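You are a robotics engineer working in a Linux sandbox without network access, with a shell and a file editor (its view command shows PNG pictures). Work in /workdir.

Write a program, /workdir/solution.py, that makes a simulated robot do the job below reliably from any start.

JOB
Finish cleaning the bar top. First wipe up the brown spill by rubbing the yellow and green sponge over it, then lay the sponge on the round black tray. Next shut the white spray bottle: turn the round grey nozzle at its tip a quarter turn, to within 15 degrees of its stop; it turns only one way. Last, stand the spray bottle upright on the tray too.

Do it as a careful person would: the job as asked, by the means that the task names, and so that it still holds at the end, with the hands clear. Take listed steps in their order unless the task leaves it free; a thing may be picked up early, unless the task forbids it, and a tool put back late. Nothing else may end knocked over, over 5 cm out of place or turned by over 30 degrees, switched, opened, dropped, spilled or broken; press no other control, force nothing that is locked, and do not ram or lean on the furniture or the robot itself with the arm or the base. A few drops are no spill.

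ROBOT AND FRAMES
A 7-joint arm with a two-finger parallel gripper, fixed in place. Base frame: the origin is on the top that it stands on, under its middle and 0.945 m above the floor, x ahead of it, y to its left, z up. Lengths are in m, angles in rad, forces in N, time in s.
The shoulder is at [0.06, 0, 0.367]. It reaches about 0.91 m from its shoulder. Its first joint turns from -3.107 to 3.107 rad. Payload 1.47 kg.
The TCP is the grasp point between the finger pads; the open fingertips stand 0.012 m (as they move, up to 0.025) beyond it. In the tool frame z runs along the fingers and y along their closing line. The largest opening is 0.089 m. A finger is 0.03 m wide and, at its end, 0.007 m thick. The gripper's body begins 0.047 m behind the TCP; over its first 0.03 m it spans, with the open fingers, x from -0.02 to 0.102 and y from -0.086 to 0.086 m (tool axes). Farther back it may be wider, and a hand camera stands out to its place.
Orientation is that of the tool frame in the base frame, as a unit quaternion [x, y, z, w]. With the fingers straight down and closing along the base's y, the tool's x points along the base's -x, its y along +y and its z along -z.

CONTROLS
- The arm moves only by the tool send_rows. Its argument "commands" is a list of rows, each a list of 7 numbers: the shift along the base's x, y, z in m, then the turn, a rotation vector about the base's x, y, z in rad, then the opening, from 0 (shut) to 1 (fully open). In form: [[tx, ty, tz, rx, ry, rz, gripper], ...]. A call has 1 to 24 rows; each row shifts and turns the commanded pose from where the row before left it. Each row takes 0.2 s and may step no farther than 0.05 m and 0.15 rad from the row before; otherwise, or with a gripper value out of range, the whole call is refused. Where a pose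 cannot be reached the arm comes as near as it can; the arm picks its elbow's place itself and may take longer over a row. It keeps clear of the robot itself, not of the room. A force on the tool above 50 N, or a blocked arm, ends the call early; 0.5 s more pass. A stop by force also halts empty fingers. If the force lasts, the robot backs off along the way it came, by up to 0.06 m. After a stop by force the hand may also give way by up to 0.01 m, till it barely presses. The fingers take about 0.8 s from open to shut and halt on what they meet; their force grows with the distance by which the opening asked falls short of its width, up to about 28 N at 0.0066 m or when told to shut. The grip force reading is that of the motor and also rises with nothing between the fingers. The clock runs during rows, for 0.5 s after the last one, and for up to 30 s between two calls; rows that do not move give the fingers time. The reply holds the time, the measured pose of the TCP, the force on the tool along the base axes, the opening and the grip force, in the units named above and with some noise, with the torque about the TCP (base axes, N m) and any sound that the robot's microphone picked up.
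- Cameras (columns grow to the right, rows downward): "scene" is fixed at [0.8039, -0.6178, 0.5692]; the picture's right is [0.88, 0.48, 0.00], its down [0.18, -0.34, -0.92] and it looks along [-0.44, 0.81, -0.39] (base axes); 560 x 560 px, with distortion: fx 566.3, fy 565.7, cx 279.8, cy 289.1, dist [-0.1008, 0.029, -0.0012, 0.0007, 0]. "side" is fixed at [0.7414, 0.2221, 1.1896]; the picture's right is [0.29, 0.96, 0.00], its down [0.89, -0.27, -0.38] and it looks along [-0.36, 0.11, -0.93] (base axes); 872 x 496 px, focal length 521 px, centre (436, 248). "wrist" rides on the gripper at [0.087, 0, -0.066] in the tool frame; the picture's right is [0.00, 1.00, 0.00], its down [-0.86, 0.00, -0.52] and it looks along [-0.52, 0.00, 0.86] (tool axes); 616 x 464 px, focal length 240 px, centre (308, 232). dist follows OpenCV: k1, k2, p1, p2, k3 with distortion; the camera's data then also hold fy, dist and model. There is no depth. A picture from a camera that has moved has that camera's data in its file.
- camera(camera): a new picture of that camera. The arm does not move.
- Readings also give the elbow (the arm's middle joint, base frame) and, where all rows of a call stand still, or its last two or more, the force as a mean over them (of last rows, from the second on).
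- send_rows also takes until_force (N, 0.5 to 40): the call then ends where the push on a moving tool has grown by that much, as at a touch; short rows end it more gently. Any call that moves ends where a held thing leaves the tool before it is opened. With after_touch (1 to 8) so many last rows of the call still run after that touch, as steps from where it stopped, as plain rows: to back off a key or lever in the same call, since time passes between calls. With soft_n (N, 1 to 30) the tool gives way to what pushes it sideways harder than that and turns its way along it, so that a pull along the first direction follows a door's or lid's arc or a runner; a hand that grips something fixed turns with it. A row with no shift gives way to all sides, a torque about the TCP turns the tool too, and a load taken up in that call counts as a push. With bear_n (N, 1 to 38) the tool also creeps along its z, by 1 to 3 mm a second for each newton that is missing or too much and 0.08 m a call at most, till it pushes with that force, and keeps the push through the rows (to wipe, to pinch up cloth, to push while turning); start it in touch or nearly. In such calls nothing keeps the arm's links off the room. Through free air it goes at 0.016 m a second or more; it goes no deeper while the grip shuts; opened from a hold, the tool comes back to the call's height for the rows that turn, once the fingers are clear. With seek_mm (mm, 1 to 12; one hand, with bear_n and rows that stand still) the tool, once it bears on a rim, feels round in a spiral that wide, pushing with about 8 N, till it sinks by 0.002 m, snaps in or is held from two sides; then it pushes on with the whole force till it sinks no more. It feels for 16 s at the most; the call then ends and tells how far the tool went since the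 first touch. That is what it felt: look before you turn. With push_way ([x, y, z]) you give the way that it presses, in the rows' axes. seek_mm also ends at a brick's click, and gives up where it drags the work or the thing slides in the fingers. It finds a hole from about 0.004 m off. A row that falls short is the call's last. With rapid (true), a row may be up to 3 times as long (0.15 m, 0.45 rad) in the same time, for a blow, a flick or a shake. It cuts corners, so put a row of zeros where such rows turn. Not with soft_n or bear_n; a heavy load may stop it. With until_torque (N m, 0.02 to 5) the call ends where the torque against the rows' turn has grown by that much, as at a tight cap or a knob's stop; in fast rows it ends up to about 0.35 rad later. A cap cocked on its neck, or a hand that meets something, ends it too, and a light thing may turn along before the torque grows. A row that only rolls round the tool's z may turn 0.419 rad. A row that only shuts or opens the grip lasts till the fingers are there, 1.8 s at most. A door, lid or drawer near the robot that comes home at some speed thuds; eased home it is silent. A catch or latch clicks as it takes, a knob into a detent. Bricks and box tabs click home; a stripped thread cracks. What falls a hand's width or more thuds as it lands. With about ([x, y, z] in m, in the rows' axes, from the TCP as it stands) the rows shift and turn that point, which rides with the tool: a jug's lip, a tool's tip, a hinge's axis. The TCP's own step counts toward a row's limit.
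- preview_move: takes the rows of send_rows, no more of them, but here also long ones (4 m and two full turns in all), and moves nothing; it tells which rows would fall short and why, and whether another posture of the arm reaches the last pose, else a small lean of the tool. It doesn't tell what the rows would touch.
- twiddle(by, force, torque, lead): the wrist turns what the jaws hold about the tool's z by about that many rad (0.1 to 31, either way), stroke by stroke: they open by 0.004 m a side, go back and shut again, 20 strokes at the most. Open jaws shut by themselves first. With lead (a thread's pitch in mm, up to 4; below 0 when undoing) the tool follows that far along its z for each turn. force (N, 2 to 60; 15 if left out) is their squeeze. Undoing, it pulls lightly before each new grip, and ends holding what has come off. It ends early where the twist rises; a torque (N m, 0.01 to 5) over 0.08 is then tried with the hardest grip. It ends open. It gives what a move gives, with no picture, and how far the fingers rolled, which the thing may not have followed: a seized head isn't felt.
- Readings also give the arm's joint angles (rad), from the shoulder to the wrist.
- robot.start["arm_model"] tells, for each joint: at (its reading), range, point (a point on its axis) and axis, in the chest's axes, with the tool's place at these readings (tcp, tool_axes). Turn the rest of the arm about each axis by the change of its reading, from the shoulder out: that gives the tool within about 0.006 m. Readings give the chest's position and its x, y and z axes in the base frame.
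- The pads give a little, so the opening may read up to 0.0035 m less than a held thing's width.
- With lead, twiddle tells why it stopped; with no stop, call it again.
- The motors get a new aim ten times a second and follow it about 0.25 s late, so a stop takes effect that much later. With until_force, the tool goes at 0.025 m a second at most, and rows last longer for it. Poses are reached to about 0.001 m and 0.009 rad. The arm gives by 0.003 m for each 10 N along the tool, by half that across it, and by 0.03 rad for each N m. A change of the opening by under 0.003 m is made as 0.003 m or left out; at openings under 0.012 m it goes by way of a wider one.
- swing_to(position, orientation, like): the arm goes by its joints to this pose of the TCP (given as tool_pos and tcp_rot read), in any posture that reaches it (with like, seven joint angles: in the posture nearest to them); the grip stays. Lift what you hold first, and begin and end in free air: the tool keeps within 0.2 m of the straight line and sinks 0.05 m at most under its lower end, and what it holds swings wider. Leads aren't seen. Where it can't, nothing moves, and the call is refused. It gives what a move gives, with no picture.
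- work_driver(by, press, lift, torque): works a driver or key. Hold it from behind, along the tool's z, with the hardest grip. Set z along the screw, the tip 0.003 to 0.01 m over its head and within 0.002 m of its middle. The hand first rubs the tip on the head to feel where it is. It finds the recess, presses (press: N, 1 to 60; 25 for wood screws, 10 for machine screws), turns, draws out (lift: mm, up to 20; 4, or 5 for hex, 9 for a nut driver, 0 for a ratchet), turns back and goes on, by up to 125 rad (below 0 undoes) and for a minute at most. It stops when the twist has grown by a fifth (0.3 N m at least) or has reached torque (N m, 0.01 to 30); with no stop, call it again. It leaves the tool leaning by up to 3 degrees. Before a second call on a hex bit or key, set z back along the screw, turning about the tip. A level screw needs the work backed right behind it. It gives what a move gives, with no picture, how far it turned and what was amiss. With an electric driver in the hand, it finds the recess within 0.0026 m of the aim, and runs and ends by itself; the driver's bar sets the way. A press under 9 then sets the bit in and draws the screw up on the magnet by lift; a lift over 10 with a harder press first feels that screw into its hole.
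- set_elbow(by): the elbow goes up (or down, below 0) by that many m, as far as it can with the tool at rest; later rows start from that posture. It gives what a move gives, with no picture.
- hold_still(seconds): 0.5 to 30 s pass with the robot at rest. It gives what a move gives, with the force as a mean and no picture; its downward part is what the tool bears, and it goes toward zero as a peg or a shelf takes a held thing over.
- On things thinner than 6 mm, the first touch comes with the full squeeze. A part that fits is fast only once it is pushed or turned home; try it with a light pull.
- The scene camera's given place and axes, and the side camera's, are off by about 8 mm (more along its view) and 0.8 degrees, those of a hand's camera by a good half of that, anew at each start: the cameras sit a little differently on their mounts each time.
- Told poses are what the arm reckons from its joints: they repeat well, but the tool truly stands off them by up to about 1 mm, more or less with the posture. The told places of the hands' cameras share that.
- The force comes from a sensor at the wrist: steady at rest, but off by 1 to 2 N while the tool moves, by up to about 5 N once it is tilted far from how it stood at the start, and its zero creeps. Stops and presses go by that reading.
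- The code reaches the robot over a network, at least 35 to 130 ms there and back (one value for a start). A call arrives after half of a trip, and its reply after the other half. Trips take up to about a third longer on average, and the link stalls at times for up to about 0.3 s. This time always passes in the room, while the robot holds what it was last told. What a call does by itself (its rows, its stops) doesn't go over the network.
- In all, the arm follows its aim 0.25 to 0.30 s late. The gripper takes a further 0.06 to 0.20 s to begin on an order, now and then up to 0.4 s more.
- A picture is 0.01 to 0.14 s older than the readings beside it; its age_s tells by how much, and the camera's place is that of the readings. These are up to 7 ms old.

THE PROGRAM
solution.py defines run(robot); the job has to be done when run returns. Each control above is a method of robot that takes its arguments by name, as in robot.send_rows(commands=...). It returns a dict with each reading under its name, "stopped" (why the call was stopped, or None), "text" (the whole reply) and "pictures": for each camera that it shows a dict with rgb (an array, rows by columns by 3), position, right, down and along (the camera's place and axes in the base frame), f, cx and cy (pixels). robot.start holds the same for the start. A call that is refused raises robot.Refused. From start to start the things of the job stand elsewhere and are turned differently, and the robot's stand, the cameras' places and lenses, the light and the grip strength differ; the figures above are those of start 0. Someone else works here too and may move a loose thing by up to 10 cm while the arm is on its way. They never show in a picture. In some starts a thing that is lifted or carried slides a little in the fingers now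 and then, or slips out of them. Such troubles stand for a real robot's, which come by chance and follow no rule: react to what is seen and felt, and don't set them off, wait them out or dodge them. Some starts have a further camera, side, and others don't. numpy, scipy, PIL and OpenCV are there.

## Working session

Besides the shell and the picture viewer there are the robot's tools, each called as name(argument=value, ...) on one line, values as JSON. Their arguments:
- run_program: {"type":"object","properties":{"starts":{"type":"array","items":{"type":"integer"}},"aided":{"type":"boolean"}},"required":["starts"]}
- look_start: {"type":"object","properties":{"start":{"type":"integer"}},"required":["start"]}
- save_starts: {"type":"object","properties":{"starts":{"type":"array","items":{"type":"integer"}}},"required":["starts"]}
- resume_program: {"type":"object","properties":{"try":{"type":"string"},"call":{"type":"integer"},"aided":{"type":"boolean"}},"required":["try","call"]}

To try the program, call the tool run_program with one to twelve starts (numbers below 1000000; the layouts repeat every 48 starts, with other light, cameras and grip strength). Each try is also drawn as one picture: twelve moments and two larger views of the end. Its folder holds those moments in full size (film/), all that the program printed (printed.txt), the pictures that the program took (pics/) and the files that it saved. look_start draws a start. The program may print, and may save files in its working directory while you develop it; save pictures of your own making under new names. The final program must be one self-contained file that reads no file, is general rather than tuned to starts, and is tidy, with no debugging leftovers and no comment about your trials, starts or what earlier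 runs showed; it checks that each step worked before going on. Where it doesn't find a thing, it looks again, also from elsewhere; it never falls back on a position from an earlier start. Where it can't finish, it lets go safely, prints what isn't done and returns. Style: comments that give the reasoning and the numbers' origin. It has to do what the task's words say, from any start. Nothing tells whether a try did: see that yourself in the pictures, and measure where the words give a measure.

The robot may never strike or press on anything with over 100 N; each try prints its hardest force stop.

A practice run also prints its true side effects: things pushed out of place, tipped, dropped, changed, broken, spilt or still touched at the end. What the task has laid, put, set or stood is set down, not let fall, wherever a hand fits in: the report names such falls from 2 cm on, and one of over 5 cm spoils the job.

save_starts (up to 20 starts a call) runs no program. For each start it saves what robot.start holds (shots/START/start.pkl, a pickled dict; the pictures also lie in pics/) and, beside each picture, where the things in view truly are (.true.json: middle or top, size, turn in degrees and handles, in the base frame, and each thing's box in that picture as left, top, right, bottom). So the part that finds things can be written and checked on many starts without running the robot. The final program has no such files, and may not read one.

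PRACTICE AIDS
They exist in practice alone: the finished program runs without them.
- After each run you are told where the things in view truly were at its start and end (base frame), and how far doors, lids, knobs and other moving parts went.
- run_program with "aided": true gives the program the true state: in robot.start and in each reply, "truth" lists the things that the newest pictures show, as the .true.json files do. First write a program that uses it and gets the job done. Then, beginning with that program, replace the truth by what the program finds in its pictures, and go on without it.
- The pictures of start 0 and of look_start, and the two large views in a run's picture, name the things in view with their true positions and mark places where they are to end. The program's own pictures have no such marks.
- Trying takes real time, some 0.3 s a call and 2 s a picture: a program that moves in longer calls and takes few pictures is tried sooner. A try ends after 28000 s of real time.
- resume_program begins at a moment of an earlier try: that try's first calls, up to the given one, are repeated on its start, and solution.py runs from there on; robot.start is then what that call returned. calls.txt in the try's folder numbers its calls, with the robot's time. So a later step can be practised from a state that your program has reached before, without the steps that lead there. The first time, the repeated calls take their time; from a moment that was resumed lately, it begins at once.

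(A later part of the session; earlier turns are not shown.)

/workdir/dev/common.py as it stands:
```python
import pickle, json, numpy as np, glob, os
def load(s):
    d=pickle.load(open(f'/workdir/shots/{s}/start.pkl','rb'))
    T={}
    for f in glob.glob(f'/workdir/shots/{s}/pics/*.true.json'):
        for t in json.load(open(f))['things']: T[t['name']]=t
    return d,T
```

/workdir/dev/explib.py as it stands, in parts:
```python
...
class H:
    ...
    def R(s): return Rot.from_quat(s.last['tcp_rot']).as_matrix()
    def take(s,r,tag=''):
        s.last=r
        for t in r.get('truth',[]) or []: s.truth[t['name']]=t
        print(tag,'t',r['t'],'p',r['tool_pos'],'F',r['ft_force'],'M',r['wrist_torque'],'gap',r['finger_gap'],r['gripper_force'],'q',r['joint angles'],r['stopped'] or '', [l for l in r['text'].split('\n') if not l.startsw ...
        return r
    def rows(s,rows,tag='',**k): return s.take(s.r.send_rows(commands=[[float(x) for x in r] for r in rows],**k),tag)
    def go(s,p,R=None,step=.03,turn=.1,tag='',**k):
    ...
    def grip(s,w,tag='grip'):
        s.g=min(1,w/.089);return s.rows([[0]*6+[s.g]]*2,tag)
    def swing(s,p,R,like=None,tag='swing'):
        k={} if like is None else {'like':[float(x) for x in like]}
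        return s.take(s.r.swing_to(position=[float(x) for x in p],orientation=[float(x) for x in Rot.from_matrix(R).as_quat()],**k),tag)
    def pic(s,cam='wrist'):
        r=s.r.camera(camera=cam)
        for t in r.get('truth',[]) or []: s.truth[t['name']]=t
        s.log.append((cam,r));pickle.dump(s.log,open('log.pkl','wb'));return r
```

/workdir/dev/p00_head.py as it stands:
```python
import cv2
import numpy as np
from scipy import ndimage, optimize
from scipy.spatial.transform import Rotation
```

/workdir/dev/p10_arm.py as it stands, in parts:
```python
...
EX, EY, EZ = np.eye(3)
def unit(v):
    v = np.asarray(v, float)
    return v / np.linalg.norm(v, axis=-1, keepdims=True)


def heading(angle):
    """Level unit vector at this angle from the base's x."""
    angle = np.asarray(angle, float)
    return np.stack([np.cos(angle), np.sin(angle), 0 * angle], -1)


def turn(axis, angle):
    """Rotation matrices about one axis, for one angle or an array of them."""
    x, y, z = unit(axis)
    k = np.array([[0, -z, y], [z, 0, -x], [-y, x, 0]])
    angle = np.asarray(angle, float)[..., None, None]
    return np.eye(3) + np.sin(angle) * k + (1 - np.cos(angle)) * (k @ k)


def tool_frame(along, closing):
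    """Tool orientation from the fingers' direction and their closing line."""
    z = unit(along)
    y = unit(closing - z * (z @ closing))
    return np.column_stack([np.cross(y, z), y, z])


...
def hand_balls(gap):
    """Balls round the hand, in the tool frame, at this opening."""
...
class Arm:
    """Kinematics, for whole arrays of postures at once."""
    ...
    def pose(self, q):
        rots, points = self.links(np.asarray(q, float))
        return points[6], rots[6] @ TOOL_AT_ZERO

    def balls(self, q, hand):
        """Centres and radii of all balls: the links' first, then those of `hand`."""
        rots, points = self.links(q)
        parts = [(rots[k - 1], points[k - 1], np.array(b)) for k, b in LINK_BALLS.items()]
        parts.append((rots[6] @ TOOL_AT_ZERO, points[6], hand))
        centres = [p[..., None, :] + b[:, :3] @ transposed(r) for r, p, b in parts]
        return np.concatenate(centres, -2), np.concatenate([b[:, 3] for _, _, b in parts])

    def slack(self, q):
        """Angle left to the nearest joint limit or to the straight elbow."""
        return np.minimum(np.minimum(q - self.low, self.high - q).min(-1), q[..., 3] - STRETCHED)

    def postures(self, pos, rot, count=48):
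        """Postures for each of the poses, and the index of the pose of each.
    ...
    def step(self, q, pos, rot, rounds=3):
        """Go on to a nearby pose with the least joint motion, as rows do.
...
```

```bash
cd /workdir/dev; cat > truthworld.py <<'E'
CLUTTER=[(.285,.07,.04,.226),(-.305,.085,.03,.23),(-.225,-.005,.029,.1),(-.335,-.085,.022,.088),(-.419,.046,.033,.06),(-.419,.19,.039,.34),(-.318,.24,.04,.34),(.4,-.085,.062,.027),(.555,-.085,.062,.027),(.5,.185,.105,.14),(.66,.2,.04,.25),(.04,.27,.04,.25),(-.66,.05,.04,.25),(-.57,.17,.08,.05)]
def box_d(P,lo,hi):
    d=np.maximum(np.array(lo)-P,P-np.array(hi));return np.linalg.norm(np.maximum(d,0),axis=-1)+np.minimum(d.max(-1),0)
BOX=[((-.052,-.029,0),(.052,.029,.115)),((-.036,-.024,0),(.036,.024,.15)),((-.02,-.018,0),(.02,.018,.228)),((-.061,-.012,.238),(.042,.012,.271)),((-.05,-.006,.198),(.042,.006,.24))]
class TW:
    def __init__(s,T):
        tr=T['round tray'];s.R=turn(EZ,np.radians(tr['yaw']));s.o=np.array(tr['centre'])*[1,1,0]
        b=T['spray bottle'];s.by=np.radians(b['yaw']);s.b=np.array(b['centre'])*[1,1,0]+.005*heading(s.by)
        sp=T['sponge'];c=np.array(sp['corners']);e1=c[1]-c[0];e2=c[2]-c[1];e=e1 if np.linalg.norm(e1[:2])>np.linalg.norm(e2[:2]) else e2
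        s.sy=np.arctan2(e[1],e[0]);s.s=np.array(sp['centre'])*[1,1,0];s.spill=s.o+s.R@[-.02,-.315,0]
    def clutter(s,P):
        B=(P-s.o)@s.R;d=box_d(P,(-.135,-.135,0),(.15,.22,.102))
        d=np.minimum(d,np.hypot(P[...,0]+.1,P[...,1]-.17)-.035)
        for x,y,r,h in CLUTTER:
            a=np.hypot(B[...,0]-x,B[...,1]-y)-r;b=B[...,2]-h
            d=np.minimum(d,np.hypot(np.maximum(a,0),np.maximum(b,0))+np.minimum(np.maximum(a,b),0))
        return d
    def bottle(s,P):
        B=(P-s.b)@turn(EZ,s.by);return np.min([box_d(B,*b) for b in BOX],0)
E
cat > t2.py <<'E'
from common import *
exec(open('p00_head.py').read()+open('p10_arm.py').read()+open('truthworld.py').read())
np.set_printoptions(precision=2,suppress=True,linewidth=200)
def best(A,W,P,R,gap):
    Q,i=A.postures(P,R);ok=A.slack(Q)>.15;Q,i=Q[ok],i[ok]
    if not len(Q):return -9,None,None
    C,r=A.balls(Q,hand_balls(gap));n=28
    c=np.minimum((np.minimum(W.clutter(C),W.bottle(C))-r).min(1),(C[:,:n,2]-r[:n]).min(1)+.02)
    k=c.argmax();return c[k],Q[k],i[k]
for s in range(48):
    d,T=load(s);A=Arm(d);W=TW(T);v=(W.s-A.shoulder);az=np.arctan2(v[1],v[0])
    P=[];R=[];I=[]
    for da in np.radians([-30,-15,0,15,30]):
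      for t in np.radians([0,15,30,40,50,60]):
        for roll in(0,np.pi):
            z=heading(az+da)*np.sin(t)-EZ*np.cos(t);r=tool_frame(z,heading(az+da+np.pi/2+roll))
            P.append(W.s-.012*heading(az)+[0,0,.028]-.025*z);R.append(r);I.append(np.degrees([da,t,roll]))
    c,q,i=best(A,W,P,R,0);out='%d drag %.3f %s'%(s,c,I[i] if q is not None else '')
    P=[];R=[];I=[]
    for da in np.radians([0,180]):
      for t in np.radians([0,15,30,40,50,60]):
        for roll in(0,np.pi):
            a=W.sy+da;z=heading(a)*np.sin(t)-EZ*np.cos(t);r=tool_frame(z,heading(a+np.pi/2+roll))
            P.append(W.s+[0,0,.014]-.015*z+[0,0,.01*np.sin(t)]);R.append(r);I.append(np.degrees([da,t,roll]))
    c,q,i=best(A,W,P,R,.085);out+=' grasp %.3f %s'%(c,I[i] if q is not None else '')
    P=[];R=[];I=[]
    for a in np.radians(np.arange(0,360,15)):
        P.append(W.spill+[0,0,.025]+.03*unit((W.b-W.spill)));R.append(tool_frame(-EZ,heading(a)))
    c,q,i=best(A,W,P,R,.055);out+=' wipe %.3f'%c
    print(out)
E
python3 t2.py
```

```text
0 drag 0.088 [ 30.  15. 180.] grasp 0.062 [180.  40. 180.] wipe 0.060
1 drag 0.107 [-30.  30. 180.] grasp -9.000  wipe 0.065
2 drag 0.081 [-15.  40.   0.] grasp -9.000  wipe 0.093
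3 drag 0.117 [  0.  15. 180.] grasp 0.090 [180.  30.   0.] wipe 0.054
4 drag 0.063 [ 30.  15. 180.] grasp 0.068 [180.  50. 180.] wipe 0.093
5 drag 0.085 [-15.   0. 180.] grasp 0.054 [180.  60. 180.] wipe 0.093
6 drag 0.045 [  0.  40. 180.] grasp -9.000  wipe 0.093
7 drag 0.009 [ 30.   0. 180.] grasp -0.014 [180.  50. 180.] wipe 0.093
8 drag 0.033 [-15.  50. 180.] grasp -9.000  wipe 0.093
9 drag 0.001 [30.  0.  0.] grasp -0.033 [180.  60. 180.] wipe 0.093
10 drag 0.107 [-15.  30. 180.] grasp -9.000  wipe 0.064
11 drag 0.117 [-15.  15. 180.] grasp 0.060 [  0.  30. 180.] wipe 0.093
12 drag 0.117 [-15.  15. 180.] grasp 0.090 [  0.  30. 180.] wipe 0.093
13 drag 0.091 [-30.  30.   0.] grasp -9.000  wipe 0.074
14 drag 0.117 [ 15.  15. 180.] grasp 0.096 [180.  15. 180.] wipe 0.093
15 drag 0.121 [-30.   0. 180.] grasp 0.097 [  0.   0. 180.] wipe 0.093
16 drag 0.117 [ 30.  15. 180.] grasp 0.096 [  0.  15. 180.] wipe 0.076
17 drag 0.121 [-30.   0. 180.] grasp 0.097 [180.   0. 180.] wipe 0.075
18 drag 0.113 [ 15.  15. 180.] grasp 0.090 [180.  30. 180.] wipe 0.093
19 drag 0.052 [-30.  60. 180.] grasp -9.000  wipe 0.066
20 drag 0.117 [ 15.  15. 180.] grasp 0.096 [  0.  15. 180.] wipe 0.079
21 drag 0.107 [ 15.  30. 180.] grasp 0.077 [180.  40. 180.] wipe 0.025
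22 drag 0.086 [-30.  30. 180.] grasp 0.071 [  0.  50. 180.] wipe 0.056
23 drag 0.094 [  0.   0. 180.] grasp 0.096 [180.  15.   0.] wipe 0.093
24 drag 0.093 [  0.  40. 180.] grasp -9.000  wipe 0.093
25 drag 0.103 [-30.  30.   0.] grasp -9.000  wipe 0.093
26 drag 0.071 [-30.  40. 180.] grasp -9.000  wipe 0.075
27 drag 0.117 [-15.  15. 180.] grasp 0.090 [180.  30.   0.] wipe 0.064
28 drag 0.117 [-15.  15. 180.] grasp 0.082 [ 0. 40.  0.] wipe 0.093
29 drag 0.117 [-15.  15. 180.] grasp 0.096 [  0.  15. 180.] wipe 0.093
30 drag 0.061 [-15.   0. 180.] grasp 0.077 [180.  40.   0.] wipe 0.093
31 drag 0.107 [ 30.  30. 180.] grasp -9.000  wipe 0.074
32 drag 0.104 [-15.   0. 180.] grasp 0.095 [180.  15.   0.] wipe 0.093
33 drag 0.120 [ 30.   0. 180.] grasp 0.097 [  0.   0. 180.] wipe 0.093
34 drag 0.121 [-30.   0.   0.] grasp 0.097 [180.   0. 180.] wipe 0.081
35 drag 0.052 [ 30.  50. 180.] grasp 0.024 [ 0. 50.  0.] wipe 0.089
36 drag 0.121 [ 30.   0. 180.] grasp 0.097 [  0.   0. 180.] wipe 0.093
37 drag 0.117 [ 15.  15. 180.] grasp -9.000  wipe 0.082
38 drag 0.078 [15. 50.  0.] grasp -9.000  wipe 0.063
39 drag 0.107 [-15.  30. 180.] grasp 0.044 [180.  50. 180.] wipe 0.093
40 drag 0.084 [ 15.  50. 180.] grasp 0.071 [  0.  50. 180.] wipe 0.053
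41 drag 0.085 [ 15.  40. 180.] grasp 0.002 [180.  60. 180.] wipe 0.066
42 drag 0.097 [15. 40.  0.] grasp -9.000  wipe 0.078
43 drag 0.097 [15. 40.  0.] grasp -9.000  wipe 0.093
44 drag 0.081 [-15.  50. 180.] grasp -9.000  wipe 0.093
45 drag 0.097 [30. 40.  0.] grasp 0.078 [ 0. 15.  0.] wipe 0.048
46 drag 0.117 [15. 15.  0.] grasp -9.000  wipe 0.093
47 drag 0.102 [ 30.  30. 180.] grasp 0.090 [ 0. 30.  0.] wipe 0.054
```

```bash
cd /workdir/dev; cat > expplan.py <<'E'
def clear(A,W,Q,gap,fingers_bottle=True):
    C,r=A.balls(Q,hand_balls(gap));n=24;nb=n+7
    d=W.clutter(C)-r;b=W.bottle(C)-r
    if not fingers_bottle:b=b[...,:nb]
    col=np.hypot(np.hypot(C[...,8:,0]-.06,C[...,8:,1]),np.maximum(C[...,8:,2]-.367,0))-.06-r[8:]
    sf=np.linalg.norm(C[...,:8,None,:]-C[...,None,18:nb,:],axis=-1)-r[:8,None]-r[18:nb]
    return np.min([d.min(-1),b.min(-1),(C[...,:n,2]-r[:n]).min(-1),col.min(-1),sf.min((-1,-2))],0)
def route(A,W,a,b,gap,rng=np.random.default_rng(0)):
    m=min(.04,clear(A,W,a,gap)-.005,clear(A,W,b,gap)-.005)
    def free(a,b):
        Q=np.linspace(a,b,int(abs(a-b).max()/.04)+2);return clear(A,W,Q,gap).min()>m and A.pose(Q)[0][:,2].min()>min(A.pose(a)[0][2],A.pose(b)[0][2],.1)-.02
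    if free(a,b):return [b]
    for k in range(3000):
        v=np.clip((a+b)/2+rng.normal(size=7)*(.15+k/1500),A.low+.2,A.high-.2)
        if A.slack(v)>.1 and free(a,v) and free(v,b):return [v,b]
    raise Exception('no route')
def travel(h,A,W,q):
    for b in route(A,W,np.array(h.last['joint angles']),q,h.last['finger_gap']):
        a=np.array(h.last['joint angles']);n=int(abs(a-b).max()/1.0)+1
        for v in np.linspace(a,b,n+1)[1:]:
            h.swing(*A.pose(v),like=v);print('   dq',np.array(h.last['joint angles'])-v)
def plan(h,A,W,paths,gap,fb=True,near=.006):
    P=np.array([[p for p,r in c] for c in paths]);R=np.array([[r for p,r in c] for c in paths])
    Q,i=A.postures(P[:,0],R[:,0]);q0=np.array(h.last['joint angles']);S=Q.copy()
    sc=np.minimum(clear(A,W,Q,gap,fb),.06);sl=A.slack(Q)
    for k in range(1,P.shape[1]):
        ok=(sl>.12)&(sc>0);Q,i,S,sc,sl=Q[ok],i[ok],S[ok],sc[ok],sl[ok]
        Q,e=A.step(Q,P[i,k],R[i,k]);sc=np.minimum(sc,clear(A,W,Q,gap,fb));sl=np.minimum(sl,np.where(e<.002,A.slack(Q),0))
    tot=np.where(sl>.12,sc+.05*np.minimum(sl,.4)-near*np.linalg.norm(S-q0,axis=1),-9);k=tot.argmax();print('plan',len(Q),i[k],sc[k],sl[k],S[k],Q[k])
    return S[k],i[k]
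E
cat > e2.py <<'E'
def run(robot):
    h=H(robot);A=Arm(robot.start);h.pic('side');W=TW(h.truth)
    v=W.s-A.shoulder;az=np.arctan2(v[1],v[0]);D=np.hypot(*v[:2]);paths=[]
    pull=D-.68
    for da in np.radians([-20,0,20]):
      for t in np.radians([15,30,40,50,60]):
        for roll in(0,np.pi):
            z=heading(az+da)*np.sin(t)-EZ*np.cos(t);r=tool_frame(z,heading(az+da+np.pi/2+roll))
            p=W.s-.01*heading(az)+[0,0,.028]-.025*z+.015*(np.sin(t)*EZ+np.cos(t)*heading(az+da))
            paths.append([(p+[0,0,.04],r),(p,r)]+[(p-heading(az)*pull*f,r) for f in(.25,.5,.75,1)])
    q,i=plan(h,A,W,paths,0.0);h.grip(0.0)
    travel(h,A,W,q);h.pic();h.pic('scene')
    h.go(paths[i][1][0]-[0,0,.015],step=.005,until_force=3,tag='touch');h.pic()
    for k in range(3):
        h.rows([list(-heading(az)*pull/3/8)+[0,0,0,0]]*8,tag='drag',bear_n=4,push_way=[0,0,-1]);h.pic();print(h.truth['sponge'])
    h.go(h.p+[0,0,.06]);h.grip(.089);h.pic('side');W=TW(h.truth)
    paths=[]
    for da in np.radians([0,180]):
      for t in np.radians([0,15]):
        for roll in(0,np.pi):
            a=W.sy+da;z=heading(a)*np.sin(t)-EZ*np.cos(t);r=tool_frame(z,heading(a+np.pi/2+roll))
            p=W.s+[0,0,.01+.015*np.sin(t)]-.021*z;s=p-W.s+W.spill
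            paths.append([(p+[0,0,.05],r),(p,r),((p+s)/2,r),(s,r),(s-.04*heading(az),r)])
    q,i=plan(h,A,W,paths,0.089);travel(h,A,W,q);h.pic()
    h.go(paths[i][1][0]);h.pic()
    for w in(.07,.06,.055,.05,.045,.04):h.grip(w)
    h.pic();h.pic('scene')
    h.go(h.p+[0,0,.03]);h.pic()
    ex=W.R[:,0];ey=W.R[:,1]
    h.go(paths[i][3][0]+[0,0,.03]-.04*ex-.03*ey);h.pic()
    h.go(h.p-[0,0,.04],step=.005,until_force=4,tag='touch')
    for k in range(3):
        h.rows([list(ex*.01*(-1)**k)+[0,0,0,h.g]]*8+([list(ey*.01)+[0,0,0,h.g]]*3 if k<2 else []),tag='wipe',bear_n=6,push_way=[0,0,-1]);h.pic('scene');h.pic()
    h.go(h.p+[0,0,.12]);h.pic();h.pic('scene');h.pic('side');print(h.truth['sponge'])
E
cat explib.py p00_head.py p10_arm.py truthworld.py expplan.py e2.py > ../solution.py
```

```text
(no output)
```

run_program(starts=[42], aided=true)

```text
start 42: the program crashed; ended at 18 s after 17 calls; force stops 0; side effects: none; picture: runs/005_start42/film.png
truly, at the start (base frame, m): sponge middle [0.631, 0.615, 0.016]; round tray middle [0.636, 0.212, 0.012], turned -135.0 degrees; spray bottle nozzle middle [0.186, 0.327, 0.259], turned to 90.0 degrees (shut 0.0, open 90.0); spray bottle middle [0.234, 0.34, 0.135], turned 16.0 degrees; spray bottle trigger middle [0.198, 0.33, 0.225], turned to -0.0 degrees (shut 0.0, open 20.0)
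truly, at the end (base frame, m): sponge middle [0.57, 0.537, 0.033]; round tray middle [0.636, 0.212, 0.012], turned -135.0 degrees; spray bottle nozzle middle [0.186, 0.327, 0.259], turned to 90.0 degrees (shut 0.0, open 90.0); spray bottle middle [0.234, 0.34, 0.135], turned 16.0 degrees; scored flap middle [0.786, 0.363, 0.095], turned to 0.0 degrees (shut 0.0, open 80.0); ring pull middle [0.795, 0.383, 0.097], turned to -0.0 degrees (shut 0.0, open 85.0); lemon-lime soda can middle [0.792, 0.375, 0.05], turned -115.0 degrees; spirit measure middle [0.813, 0.509, 0.044], turned -135.0 degrees; coaster middle [0.403, 0.113, 0.003], turned -127.0 degrees; peach bellini bottle middle [0.912, 0.368, 0.113], turned -105.0 degrees; twist-off cap middle [0.912, 0.368, 0.226], turned -105.0 degrees
truly, parts that move: spray bottle nozzle turns from 0 (shut) to 90 (open) degrees: 90 at the start, 90 to 90 on the way, 90 at the end; spray bottle trigger turns from 0 (shut) to 20 (open) degrees: -0 at the start, -0 to -0 on the way, -0 at the end; ring pull turns from 0 (shut) to 85 (open) degrees: -0 at the start, -0 to -0 on the way, -0 at the end; scored flap turns from 0 (shut) to 80 (open) degrees: 0 at the start, 0 to 0 on the way, 0 at the end
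's z of: [3.491, -3.491]", "stopped in row 12: the force on the tool changed by as much as was asked; the commanded pose now lies on the row's line, as far along as the tool got"]
drag t 10.7 p [0.585, 0.5668, 0.0505] F [2.1, 1.5, 2.9] M [0.07, 0.02, 0.06] gap 0.0 19.1 q [0.757, 1.213, 0.012, 1.278, -0.504, -0.059, 0.449]  ["joints allow a turn about the tool's z of: [4.014, -4.014]"]
{'name': 'sponge', 'centre': [0.597, 0.58, 0.018], 'corners': [[0.645, 0.554, 0.008], [0.606, 0.635, 0.011], [0.55, 0.606, 0.029], [0.589, 0.527, 0.027]], 'top_z': 0.039}
drag t 12.9 p [0.5498, 0.5283, 0.0502] F [1.5, 1.5, 4.4] M [0.17, -0.03, 0.09] gap 0.0 18.3 q [0.859, 1.079, -0.141, 1.581, -0.476, -0.255, 0.52]  ["joints allow a turn about the tool's z of: [5.76, -5.76]"]
{'name': 'sponge', 'centre': [0.566, 0.546, 0.024], 'corners': [[0.615, 0.519, 0.024], [0.574, 0.598, 0.037], [0.517, 0.571, 0.027], [0.556, 0.493, 0.017]], 'top_z': 0.058}
drag t 15.2 p [0.5123, 0.4877, 0.0435] F [0.9, 0.1, -0.9] M [0.06, 0.03, 0.06] gap 0.0 18.8 q [0.967, 0.998, -0.257, 1.833, -0.415, -0.412, 0.524]  ["joints allow a turn about the tool's z of: [5.411, -5.411]"]
{'name': 'sponge', 'centre': [0.552, 0.52, 0.034], 'corners': [[0.562, 0.467, 0.047], [0.605, 0.509, 0.021], [0.543, 0.573, 0.021], [0.5, 0.531, 0.047]], 'top_z': 0.067}
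 t 16.3 p [0.5116, 0.4874, 0.1041] F [1.1, 0.0, -0.8] M [0.06, 0.07, 0.07] gap 0.0 18.5 q [0.929, 0.819, -0.213, 1.922, -0.468, -0.325, 0.515]  ["joints allow a turn about the tool's z of: [5.411, -5.411]"]
grip t 18.1 p [0.5117, 0.4874, 0.104] F [1.0, 0.0, -1.3] M [0.09, 0.02, 0.06] gap 0.0887 0.1 q [0.929, 0.819, -0.213, 1.922, -0.468, -0.323, 0.515]  ['mean force: [0.95, -0.04, -0.93]', "joints allow a turn about the tool's z of: [5.411, -5.411]"]
Traceback (most recent call last):
  File "solution.py", line 297, in run
    q,i=plan(h,A,W,paths,0.089);travel(h,A,W,q);h.pic()
        ~~~~^^^^^^^^^^^^^^^^^^^
  File "solution.py", line 272, in plan
    tot=np.where(sl>.12,sc+.05*np.minimum(sl,.4)-near*np.linalg.norm(S-q0,axis=1),-9);k=tot.argmax();print('plan',len(Q),i[k],sc[k],sl[k],S[k],Q[k])
                                                                                        ~~~~~~~~~~^^
ValueError: attempt to get argmax of an empty sequence
```

```bash
cd /workdir/runs/005_start42; cut -c1-200 printed.txt | head -14; cat > ../../dev/sheet.py <<'E'
import sys,glob
from PIL import Image,ImageDraw
d=sys.argv[1];pat=sys.argv[2] if len(sys.argv)>2 else '*';cols=int(sys.argv[3]) if len(sys.argv)>3 else 4;w=int(sys.argv[4]) if len(sys.argv)>4 else 400
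import os
d=d if os.path.isdir(d) else glob.glob(f'/workdir/runs/{d}_*')[0]
F=[f for p in pat.split(',') for f in sorted(glob.glob(f'{d}/pics/{p}.png'))]
if len(sys.argv)>5:F=eval('F['+sys.argv[5]+']')
h=w*3//4
im=Image.new('RGB',(w*cols,h*((len(F)+cols-1)//cols)))
for i,f in enumerate(F):
    I=Image.open(f);I.thumbnail((w,h),Image.LANCZOS);ImageDraw.Draw(I).text((3,3),f.split('/')[-1][:-4],fill=(255,0,0));im.paste(I,(i%cols*w,i//cols*h))
im.save('/workdir/dev/v.png')
E
python3 ../../dev/sheet.py 005 '*' 4 420 3:
```

```text
plan 185 15 0.06 0.4377788559156939 [ 0.6866  1.3091  0.2093  0.9537 -0.5131  0.211   0.3117] [ 1.0026  0.9744 -0.3273  1.8326 -0.5488 -0.4121  0.68  ]
grip t 2.0 p [0.0217, 0.3955, 0.45] F [-0.1, 0.1, 0.0] M [-0.02, -0.01, 0.0] gap 0.0 18.2 q [1.545, -0.274, 0.105, 1.97, 0.028, 1.443, -1.503]  ['mean force: [0.01, -0.03, 0.0]', "joints allow a turn 
swing t 3.8 p [0.3028, 0.6469, 0.328] F [1.2, 0.5, -0.6] M [-0.03, 0.16, 0.04] gap 0.0 18.0 q [1.1, 0.52, 0.178, 1.456, -0.251, 0.836, -0.592]  
   dq [-0.0158  0.0025  0.0208 -0.0059 -0.0084  0.009   0.0037]
swing t 5.5 p [0.6217, 0.6034, 0.0969] F [1.2, -0.1, -1.2] M [0.09, 0.07, 0.09] gap 0.0 18.8 q [0.693, 1.306, 0.197, 0.956, -0.48, 0.213, 0.29]  
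   dq [ 0.0064 -0.0031 -0.0123  0.0023  0.0331  0.002  -0.0217]
touch t 8.5 p [0.6206, 0.6055, 0.0542] F [1.2, 0.0, 1.3] M [0.03, 0.07, 0.06] gap 0.0 19.2 q [0.714, 1.443, 0.188, 0.822, -0.466, 0.206, 0.272] stopped in row 12: the force on the tool changed by as m
drag t 10.7 p [0.585, 0.5668, 0.0505] F [2.1, 1.5, 2.9] M [0.07, 0.02, 0.06] gap 0.0 19.1 q [0.757, 1.213, 0.012, 1.278, -0.504, -0.059, 0.449]  ["joints allow a turn about the tool's z of: [4.014, -4
{'name': 'sponge', 'centre': [0.597, 0.58, 0.018], 'corners': [[0.645, 0.554, 0.008], [0.606, 0.635, 0.011], [0.55, 0.606, 0.029], [0.589, 0.527, 0.027]], 'top_z': 0.039}
drag t 12.9 p [0.5498, 0.5283, 0.0502] F [1.5, 1.5, 4.4] M [0.17, -0.03, 0.09] gap 0.0 18.3 q [0.859, 1.079, -0.141, 1.581, -0.476, -0.255, 0.52]  ["joints allow a turn about the tool's z of: [5.76, -
{'name': 'sponge', 'centre': [0.566, 0.546, 0.024], 'corners': [[0.615, 0.519, 0.024], [0.574, 0.598, 0.037], [0.517, 0.571, 0.027], [0.556, 0.493, 0.017]], 'top_z': 0.058}
drag t 15.2 p [0.5123, 0.4877, 0.0435] F [0.9, 0.1, -0.9] M [0.06, 0.03, 0.06] gap 0.0 18.8 q [0.967, 0.998, -0.257, 1.833, -0.415, -0.412, 0.524]  ["joints allow a turn about the tool's z of: [5.411,
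{'name': 'sponge', 'centre': [0.552, 0.52, 0.034], 'corners': [[0.562, 0.467, 0.047], [0.605, 0.509, 0.021], [0.543, 0.573, 0.021], [0.5, 0.531, 0.047]], 'top_z': 0.067}
 t 16.3 p [0.5116, 0.4874, 0.1041] F [1.1, 0.0, -0.8] M [0.06, 0.07, 0.07] gap 0.0 18.5 q [0.929, 0.819, -0.213, 1.922, -0.468, -0.325, 0.515]  ["joints allow a turn about the tool's z of: [5.411, -5.
```

View /workdir/dev/v.png

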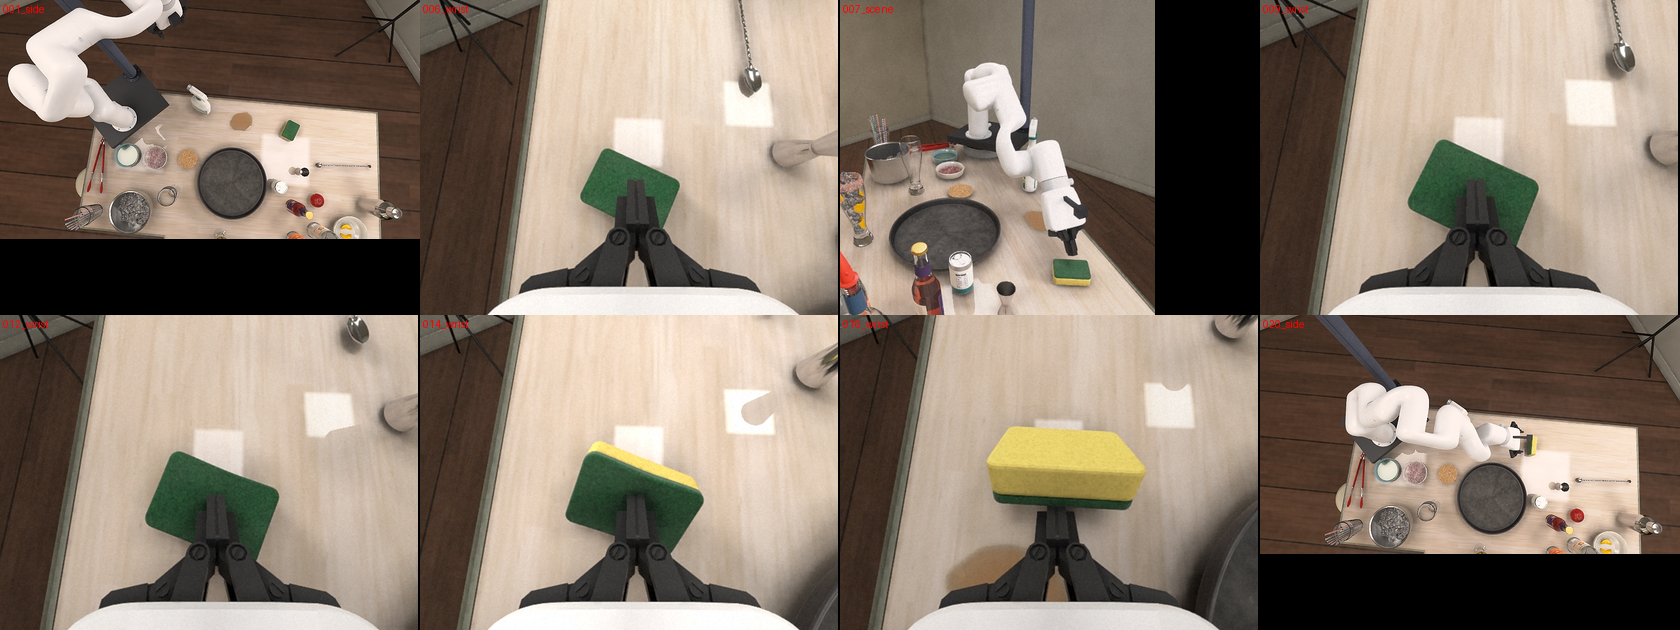

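```bash
cd /workdir/dev; python3 - <<'E'
s=open('e2.py').read()
s=s.replace("W.s-.01*heading(az)","W.s+.008*heading(az)").replace("plan(h,A,W,paths,0.0);h.grip(0.0)","plan(h,A,W,paths,0.025);h.grip(0.025)").replace("+[0,0,0,0]]*8","+[0,0,0,h.g]]*8")
open('e2.py','w').write(s)
s=open('explib.py').read()
s=s.replace("'chest'))","'chest','joints allow'))").replace("r['stopped'] or ''","(r['stopped'] or '')[:60]").replace("[l for l in r","[l[:100] for l in r")
open('explib.py','w').write(s)
E
cat explib.py p00_head.py p10_arm.py truthworld.py expplan.py e2.py > ../solution.py
```

```text
(no output)
```

run_program(starts=[42], aided=true)

```text
start 42: the program ran to its end; ended at 47 s after 48 calls; force stops 0; side effects: sponge is still touched; picture: runs/006_start42/film.png
truly, at the start (base frame, m): sponge middle [0.631, 0.615, 0.016]; round tray middle [0.636, 0.212, 0.012], turned -135.0 degrees; spray bottle nozzle middle [0.186, 0.327, 0.259], turned to 90.0 degrees (shut 0.0, open 90.0); spray bottle middle [0.234, 0.34, 0.135], turned 16.0 degrees; spray bottle trigger middle [0.198, 0.33, 0.225], turned to -0.0 degrees (shut 0.0, open 20.0)
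truly, at the end (base frame, m): sponge middle [0.419, 0.401, 0.125]; round tray middle [0.636, 0.212, 0.012], turned -135.0 degrees; spray bottle nozzle middle [0.186, 0.327, 0.259], turned to 90.0 degrees (shut 0.0, open 90.0); spray bottle middle [0.234, 0.34, 0.135], turned 16.0 degrees; coaster middle [0.403, 0.113, 0.003], turned -127.0 degrees; scored flap middle [0.786, 0.363, 0.095], turned to 0.0 degrees (shut 0.0, open 80.0); ring pull middle [0.795, 0.383, 0.097], turned to -0.0 degrees (shut 0.0, open 85.0); lemon-lime soda can middle [0.792, 0.375, 0.05], turned -115.0 degrees; spirit measure middle [0.813, 0.509, 0.044], turned -135.0 degrees; plain tall glass middle [0.484, -0.039, 0.113], turned -135.0 degrees; sugar dish middle [0.293, -0.011, 0.014], turned -135.0 degrees
truly, parts that move: spray bottle nozzle turns from 0 (shut) to 90 (open) degrees: 90 at the start, 90 to 90 on the way, 90 at the end; spray bottle trigger turns from 0 (shut) to 20 (open) degrees: -0 at the start, -0 to -0 on the way, -0 at the end; ring pull turns from 0 (shut) to 85 (open) degrees: -0 at the start, -0 to -0 on the way, -0 at the end; scored flap turns from 0 (shut) to 80 (open) degrees: 0 at the start, 0 to 0 on the way, 0 at the end
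, 0.96, 1.23, -0.93, 0.894, -0.826]  
grip t 23.9 p [0.5272, 0.4913, 0.0343] F [0.2, -0.1, -0.6] M [0.03, 0.04, 0.0] gap 0.07 0.0 q [0.164, 1.382, 0.96, 1.232, -0.932, 0.894, -0.826]  ['mean force: [0.29, -0.11, -0.54]']
grip t 25.2 p [0.5273, 0.4913, 0.0347] F [0.2, -0.4, 0.8] M [0.06, 0.03, 0.0] gap 0.0607 2.5 q [0.162, 1.382, 0.96, 1.232, -0.93, 0.894, -0.826]  ['mean force: [0.25, -0.21, 0.18]']
grip t 27.3 p [0.5276, 0.4913, 0.035] F [0.3, -0.2, 1.5] M [0.04, 0.07, 0.01] gap 0.0565 4.2 q [0.162, 1.382, 0.962, 1.232, -0.93, 0.895, -0.827]  ['mean force: [0.25, -0.28, 1.56]']
grip t 29.1 p [0.528, 0.4915, 0.0356] F [0.2, -0.2, 2.3] M [0.0, 0.07, 0.02] gap 0.052 5.4 q [0.162, 1.382, 0.962, 1.232, -0.93, 0.894, -0.827]  ['mean force: [0.11, -0.28, 2.36]']
grip t 30.8 p [0.5281, 0.4916, 0.036] F [-0.2, -0.3, 3.1] M [-0.01, 0.04, 0.01] gap 0.0475 7.0 q [0.161, 1.381, 0.962, 1.234, -0.93, 0.892, -0.827]  ['mean force: [0.08, -0.38, 2.94]']
grip t 32.5 p [0.5281, 0.4916, 0.0369] F [0.0, -0.5, 3.5] M [0.01, 0.08, 0.01] gap 0.0425 8.4 q [0.159, 1.379, 0.963, 1.239, -0.93, 0.888, -0.826]  ['mean force: [0.1, -0.52, 3.74]']
 t 33.6 p [0.5282, 0.4913, 0.0644] F [0.4, -0.3, -0.8] M [0.07, 0.07, 0.01] gap 0.042 7.3 q [0.143, 1.325, 0.981, 1.267, -0.906, 0.922, -0.82]  
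 t 35.0 p [0.4358, 0.4932, 0.0639] F [0.8, 0.0, -0.4] M [0.01, 0.12, 0.03] gap 0.042 6.8 q [0.079, 1.199, 0.974, 1.627, -0.997, 0.768, -0.574]  
touch t 37.1 p [0.436, 0.4945, 0.0398] F [0.2, 0.0, 1.2] M [0.04, 0.01, 0.0] gap 0.0425 7.9 q [0.106, 1.239, 0.934, 1.599, -1.012, 0.733, -0.578] stopped in row 7: the force on the tool changed by as much a ['stopped in row 7: the force on the tool changed by as much as was asked; the commanded pose now lies']
wipe t 39.9 p [0.3991, 0.4177, 0.0348] F [-0.9, 1.9, 5.3] M [0.08, 0.14, 0.02] gap 0.0428 8.7 q [-0.087, 1.096, 0.899, 1.95, -1.091, 0.572, -0.499]  
wipe t 42.8 p [0.4769, 0.4536, 0.0344] F [-1.7, 1.7, 5.6] M [0.08, 0.09, -0.01] gap 0.0428 8.6 q [0.017, 1.236, 0.915, 1.6, -0.963, 0.726, -0.707]  
wipe t 45.1 p [0.4236, 0.3964, 0.034] F [2.3, 2.1, 5.8] M [0.09, 0.04, 0.02] gap 0.0428 8.8 q [-0.131, 1.082, 0.881, 1.948, -1.052, 0.562, -0.581]  
 t 46.6 p [0.4214, 0.394, 0.1497] F [0.4, -0.2, -0.9] M [0.05, 0.07, 0.02] gap 0.042 7.0 q [-0.3, 0.894, 1.145, 2.026, -0.848, 0.756, -0.651]  
{'name': 'sponge', 'centre': [0.419, 0.401, 0.125], 'corners': [[0.464, 0.373, 0.113], [0.434, 0.453, 0.113], [0.374, 0.43, 0.113], [0.405, 0.35, 0.112]], 'top_z': 0.143}
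```

```bash
cd /workdir/runs/006_start42; cut -c1-150 printed.txt | sed -n '7,20p'; python3 ../../dev/sheet.py 006 '*' 5 350 7:
```

```text
touch t 8.5 p [0.6312, 0.6145, 0.0552] F [1.0, 0.4, 0.9] M [0.1, -0.01, 0.07] gap 0.0248 0.1 q [0.581, 1.642, 0.562, 0.604, -1.311, 0.161, -2.44] stop
drag t 10.7 p [0.5963, 0.5747, 0.0526] F [1.9, 1.7, 3.1] M [0.12, -0.05, 0.05] gap 0.0248 0.0 q [0.604, 1.356, 0.201, 0.923, -2.009, -0.01, -1.398]  
{'name': 'sponge', 'centre': [0.599, 0.578, 0.016], 'corners': [[0.644, 0.548, 0.003], [0.61, 0.632, 0.005], [0.554, 0.61, 0.003], [0.587, 0.526, 0.02
drag t 12.9 p [0.5603, 0.5353, 0.0512] F [2.2, 1.7, 3.9] M [0.19, -0.08, 0.08] gap 0.0248 0.0 q [0.424, 1.187, 0.452, 1.295, -2.559, 0.192, -1.03]  
{'name': 'sponge', 'centre': [0.563, 0.539, 0.016], 'corners': [[0.608, 0.508, 0.003], [0.575, 0.593, 0.006], [0.519, 0.571, 0.003], [0.551, 0.487, 0.
drag t 15.2 p [0.5242, 0.4965, 0.051] F [2.8, 1.6, 4.1] M [0.2, -0.08, 0.1] gap 0.0248 0.1 q [0.295, 1.07, 0.552, 1.595, -2.738, 0.333, -0.901]  
{'name': 'sponge', 'centre': [0.527, 0.5, 0.016], 'corners': [[0.572, 0.469, 0.004], [0.54, 0.554, 0.006], [0.483, 0.532, 0.003], [0.516, 0.448, 0.018
 t 16.4 p [0.5215, 0.4962, 0.1084] F [0.9, 0.2, -1.1] M [0.09, -0.01, 0.06] gap 0.0248 0.0 q [0.309, 0.911, 0.522, 1.658, -2.606, 0.255, -0.941]  
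grip t 17.9 p [0.5216, 0.4961, 0.1084] F [1.0, -0.1, -1.3] M [0.13, -0.01, 0.09] gap 0.0887 0.1 q [0.309, 0.911, 0.522, 1.658, -2.606, 0.255, -0.941] 
plan 68 3 0.03806940960349808 0.6743622673277119 [ 0.1295  1.297   1.0089  1.2807 -0.9011  0.9529 -0.8103] [-0.1057  1.1135  0.9176  1.9442 -1.1168  0
swing t 19.8 p [0.5864, 0.5074, 0.1145] F [0.6, 0.3, -0.5] M [0.0, 0.05, 0.01] gap 0.0887 0.1 q [0.248, 1.08, 0.716, 1.468, -1.724, 0.569, -0.867]  
   dq [ 0.0288 -0.024  -0.0494 -0.0013  0.0296 -0.035   0.0087]
swing t 21.4 p [0.5263, 0.4921, 0.084] F [0.5, 0.0, -0.7] M [0.04, 0.08, 0.01] gap 0.0887 0.0 q [0.127, 1.302, 1.018, 1.281, -0.913, 0.958, -0.806]  
   dq [-0.0025  0.005   0.0091  0.0003 -0.0119  0.0051  0.0043]
```

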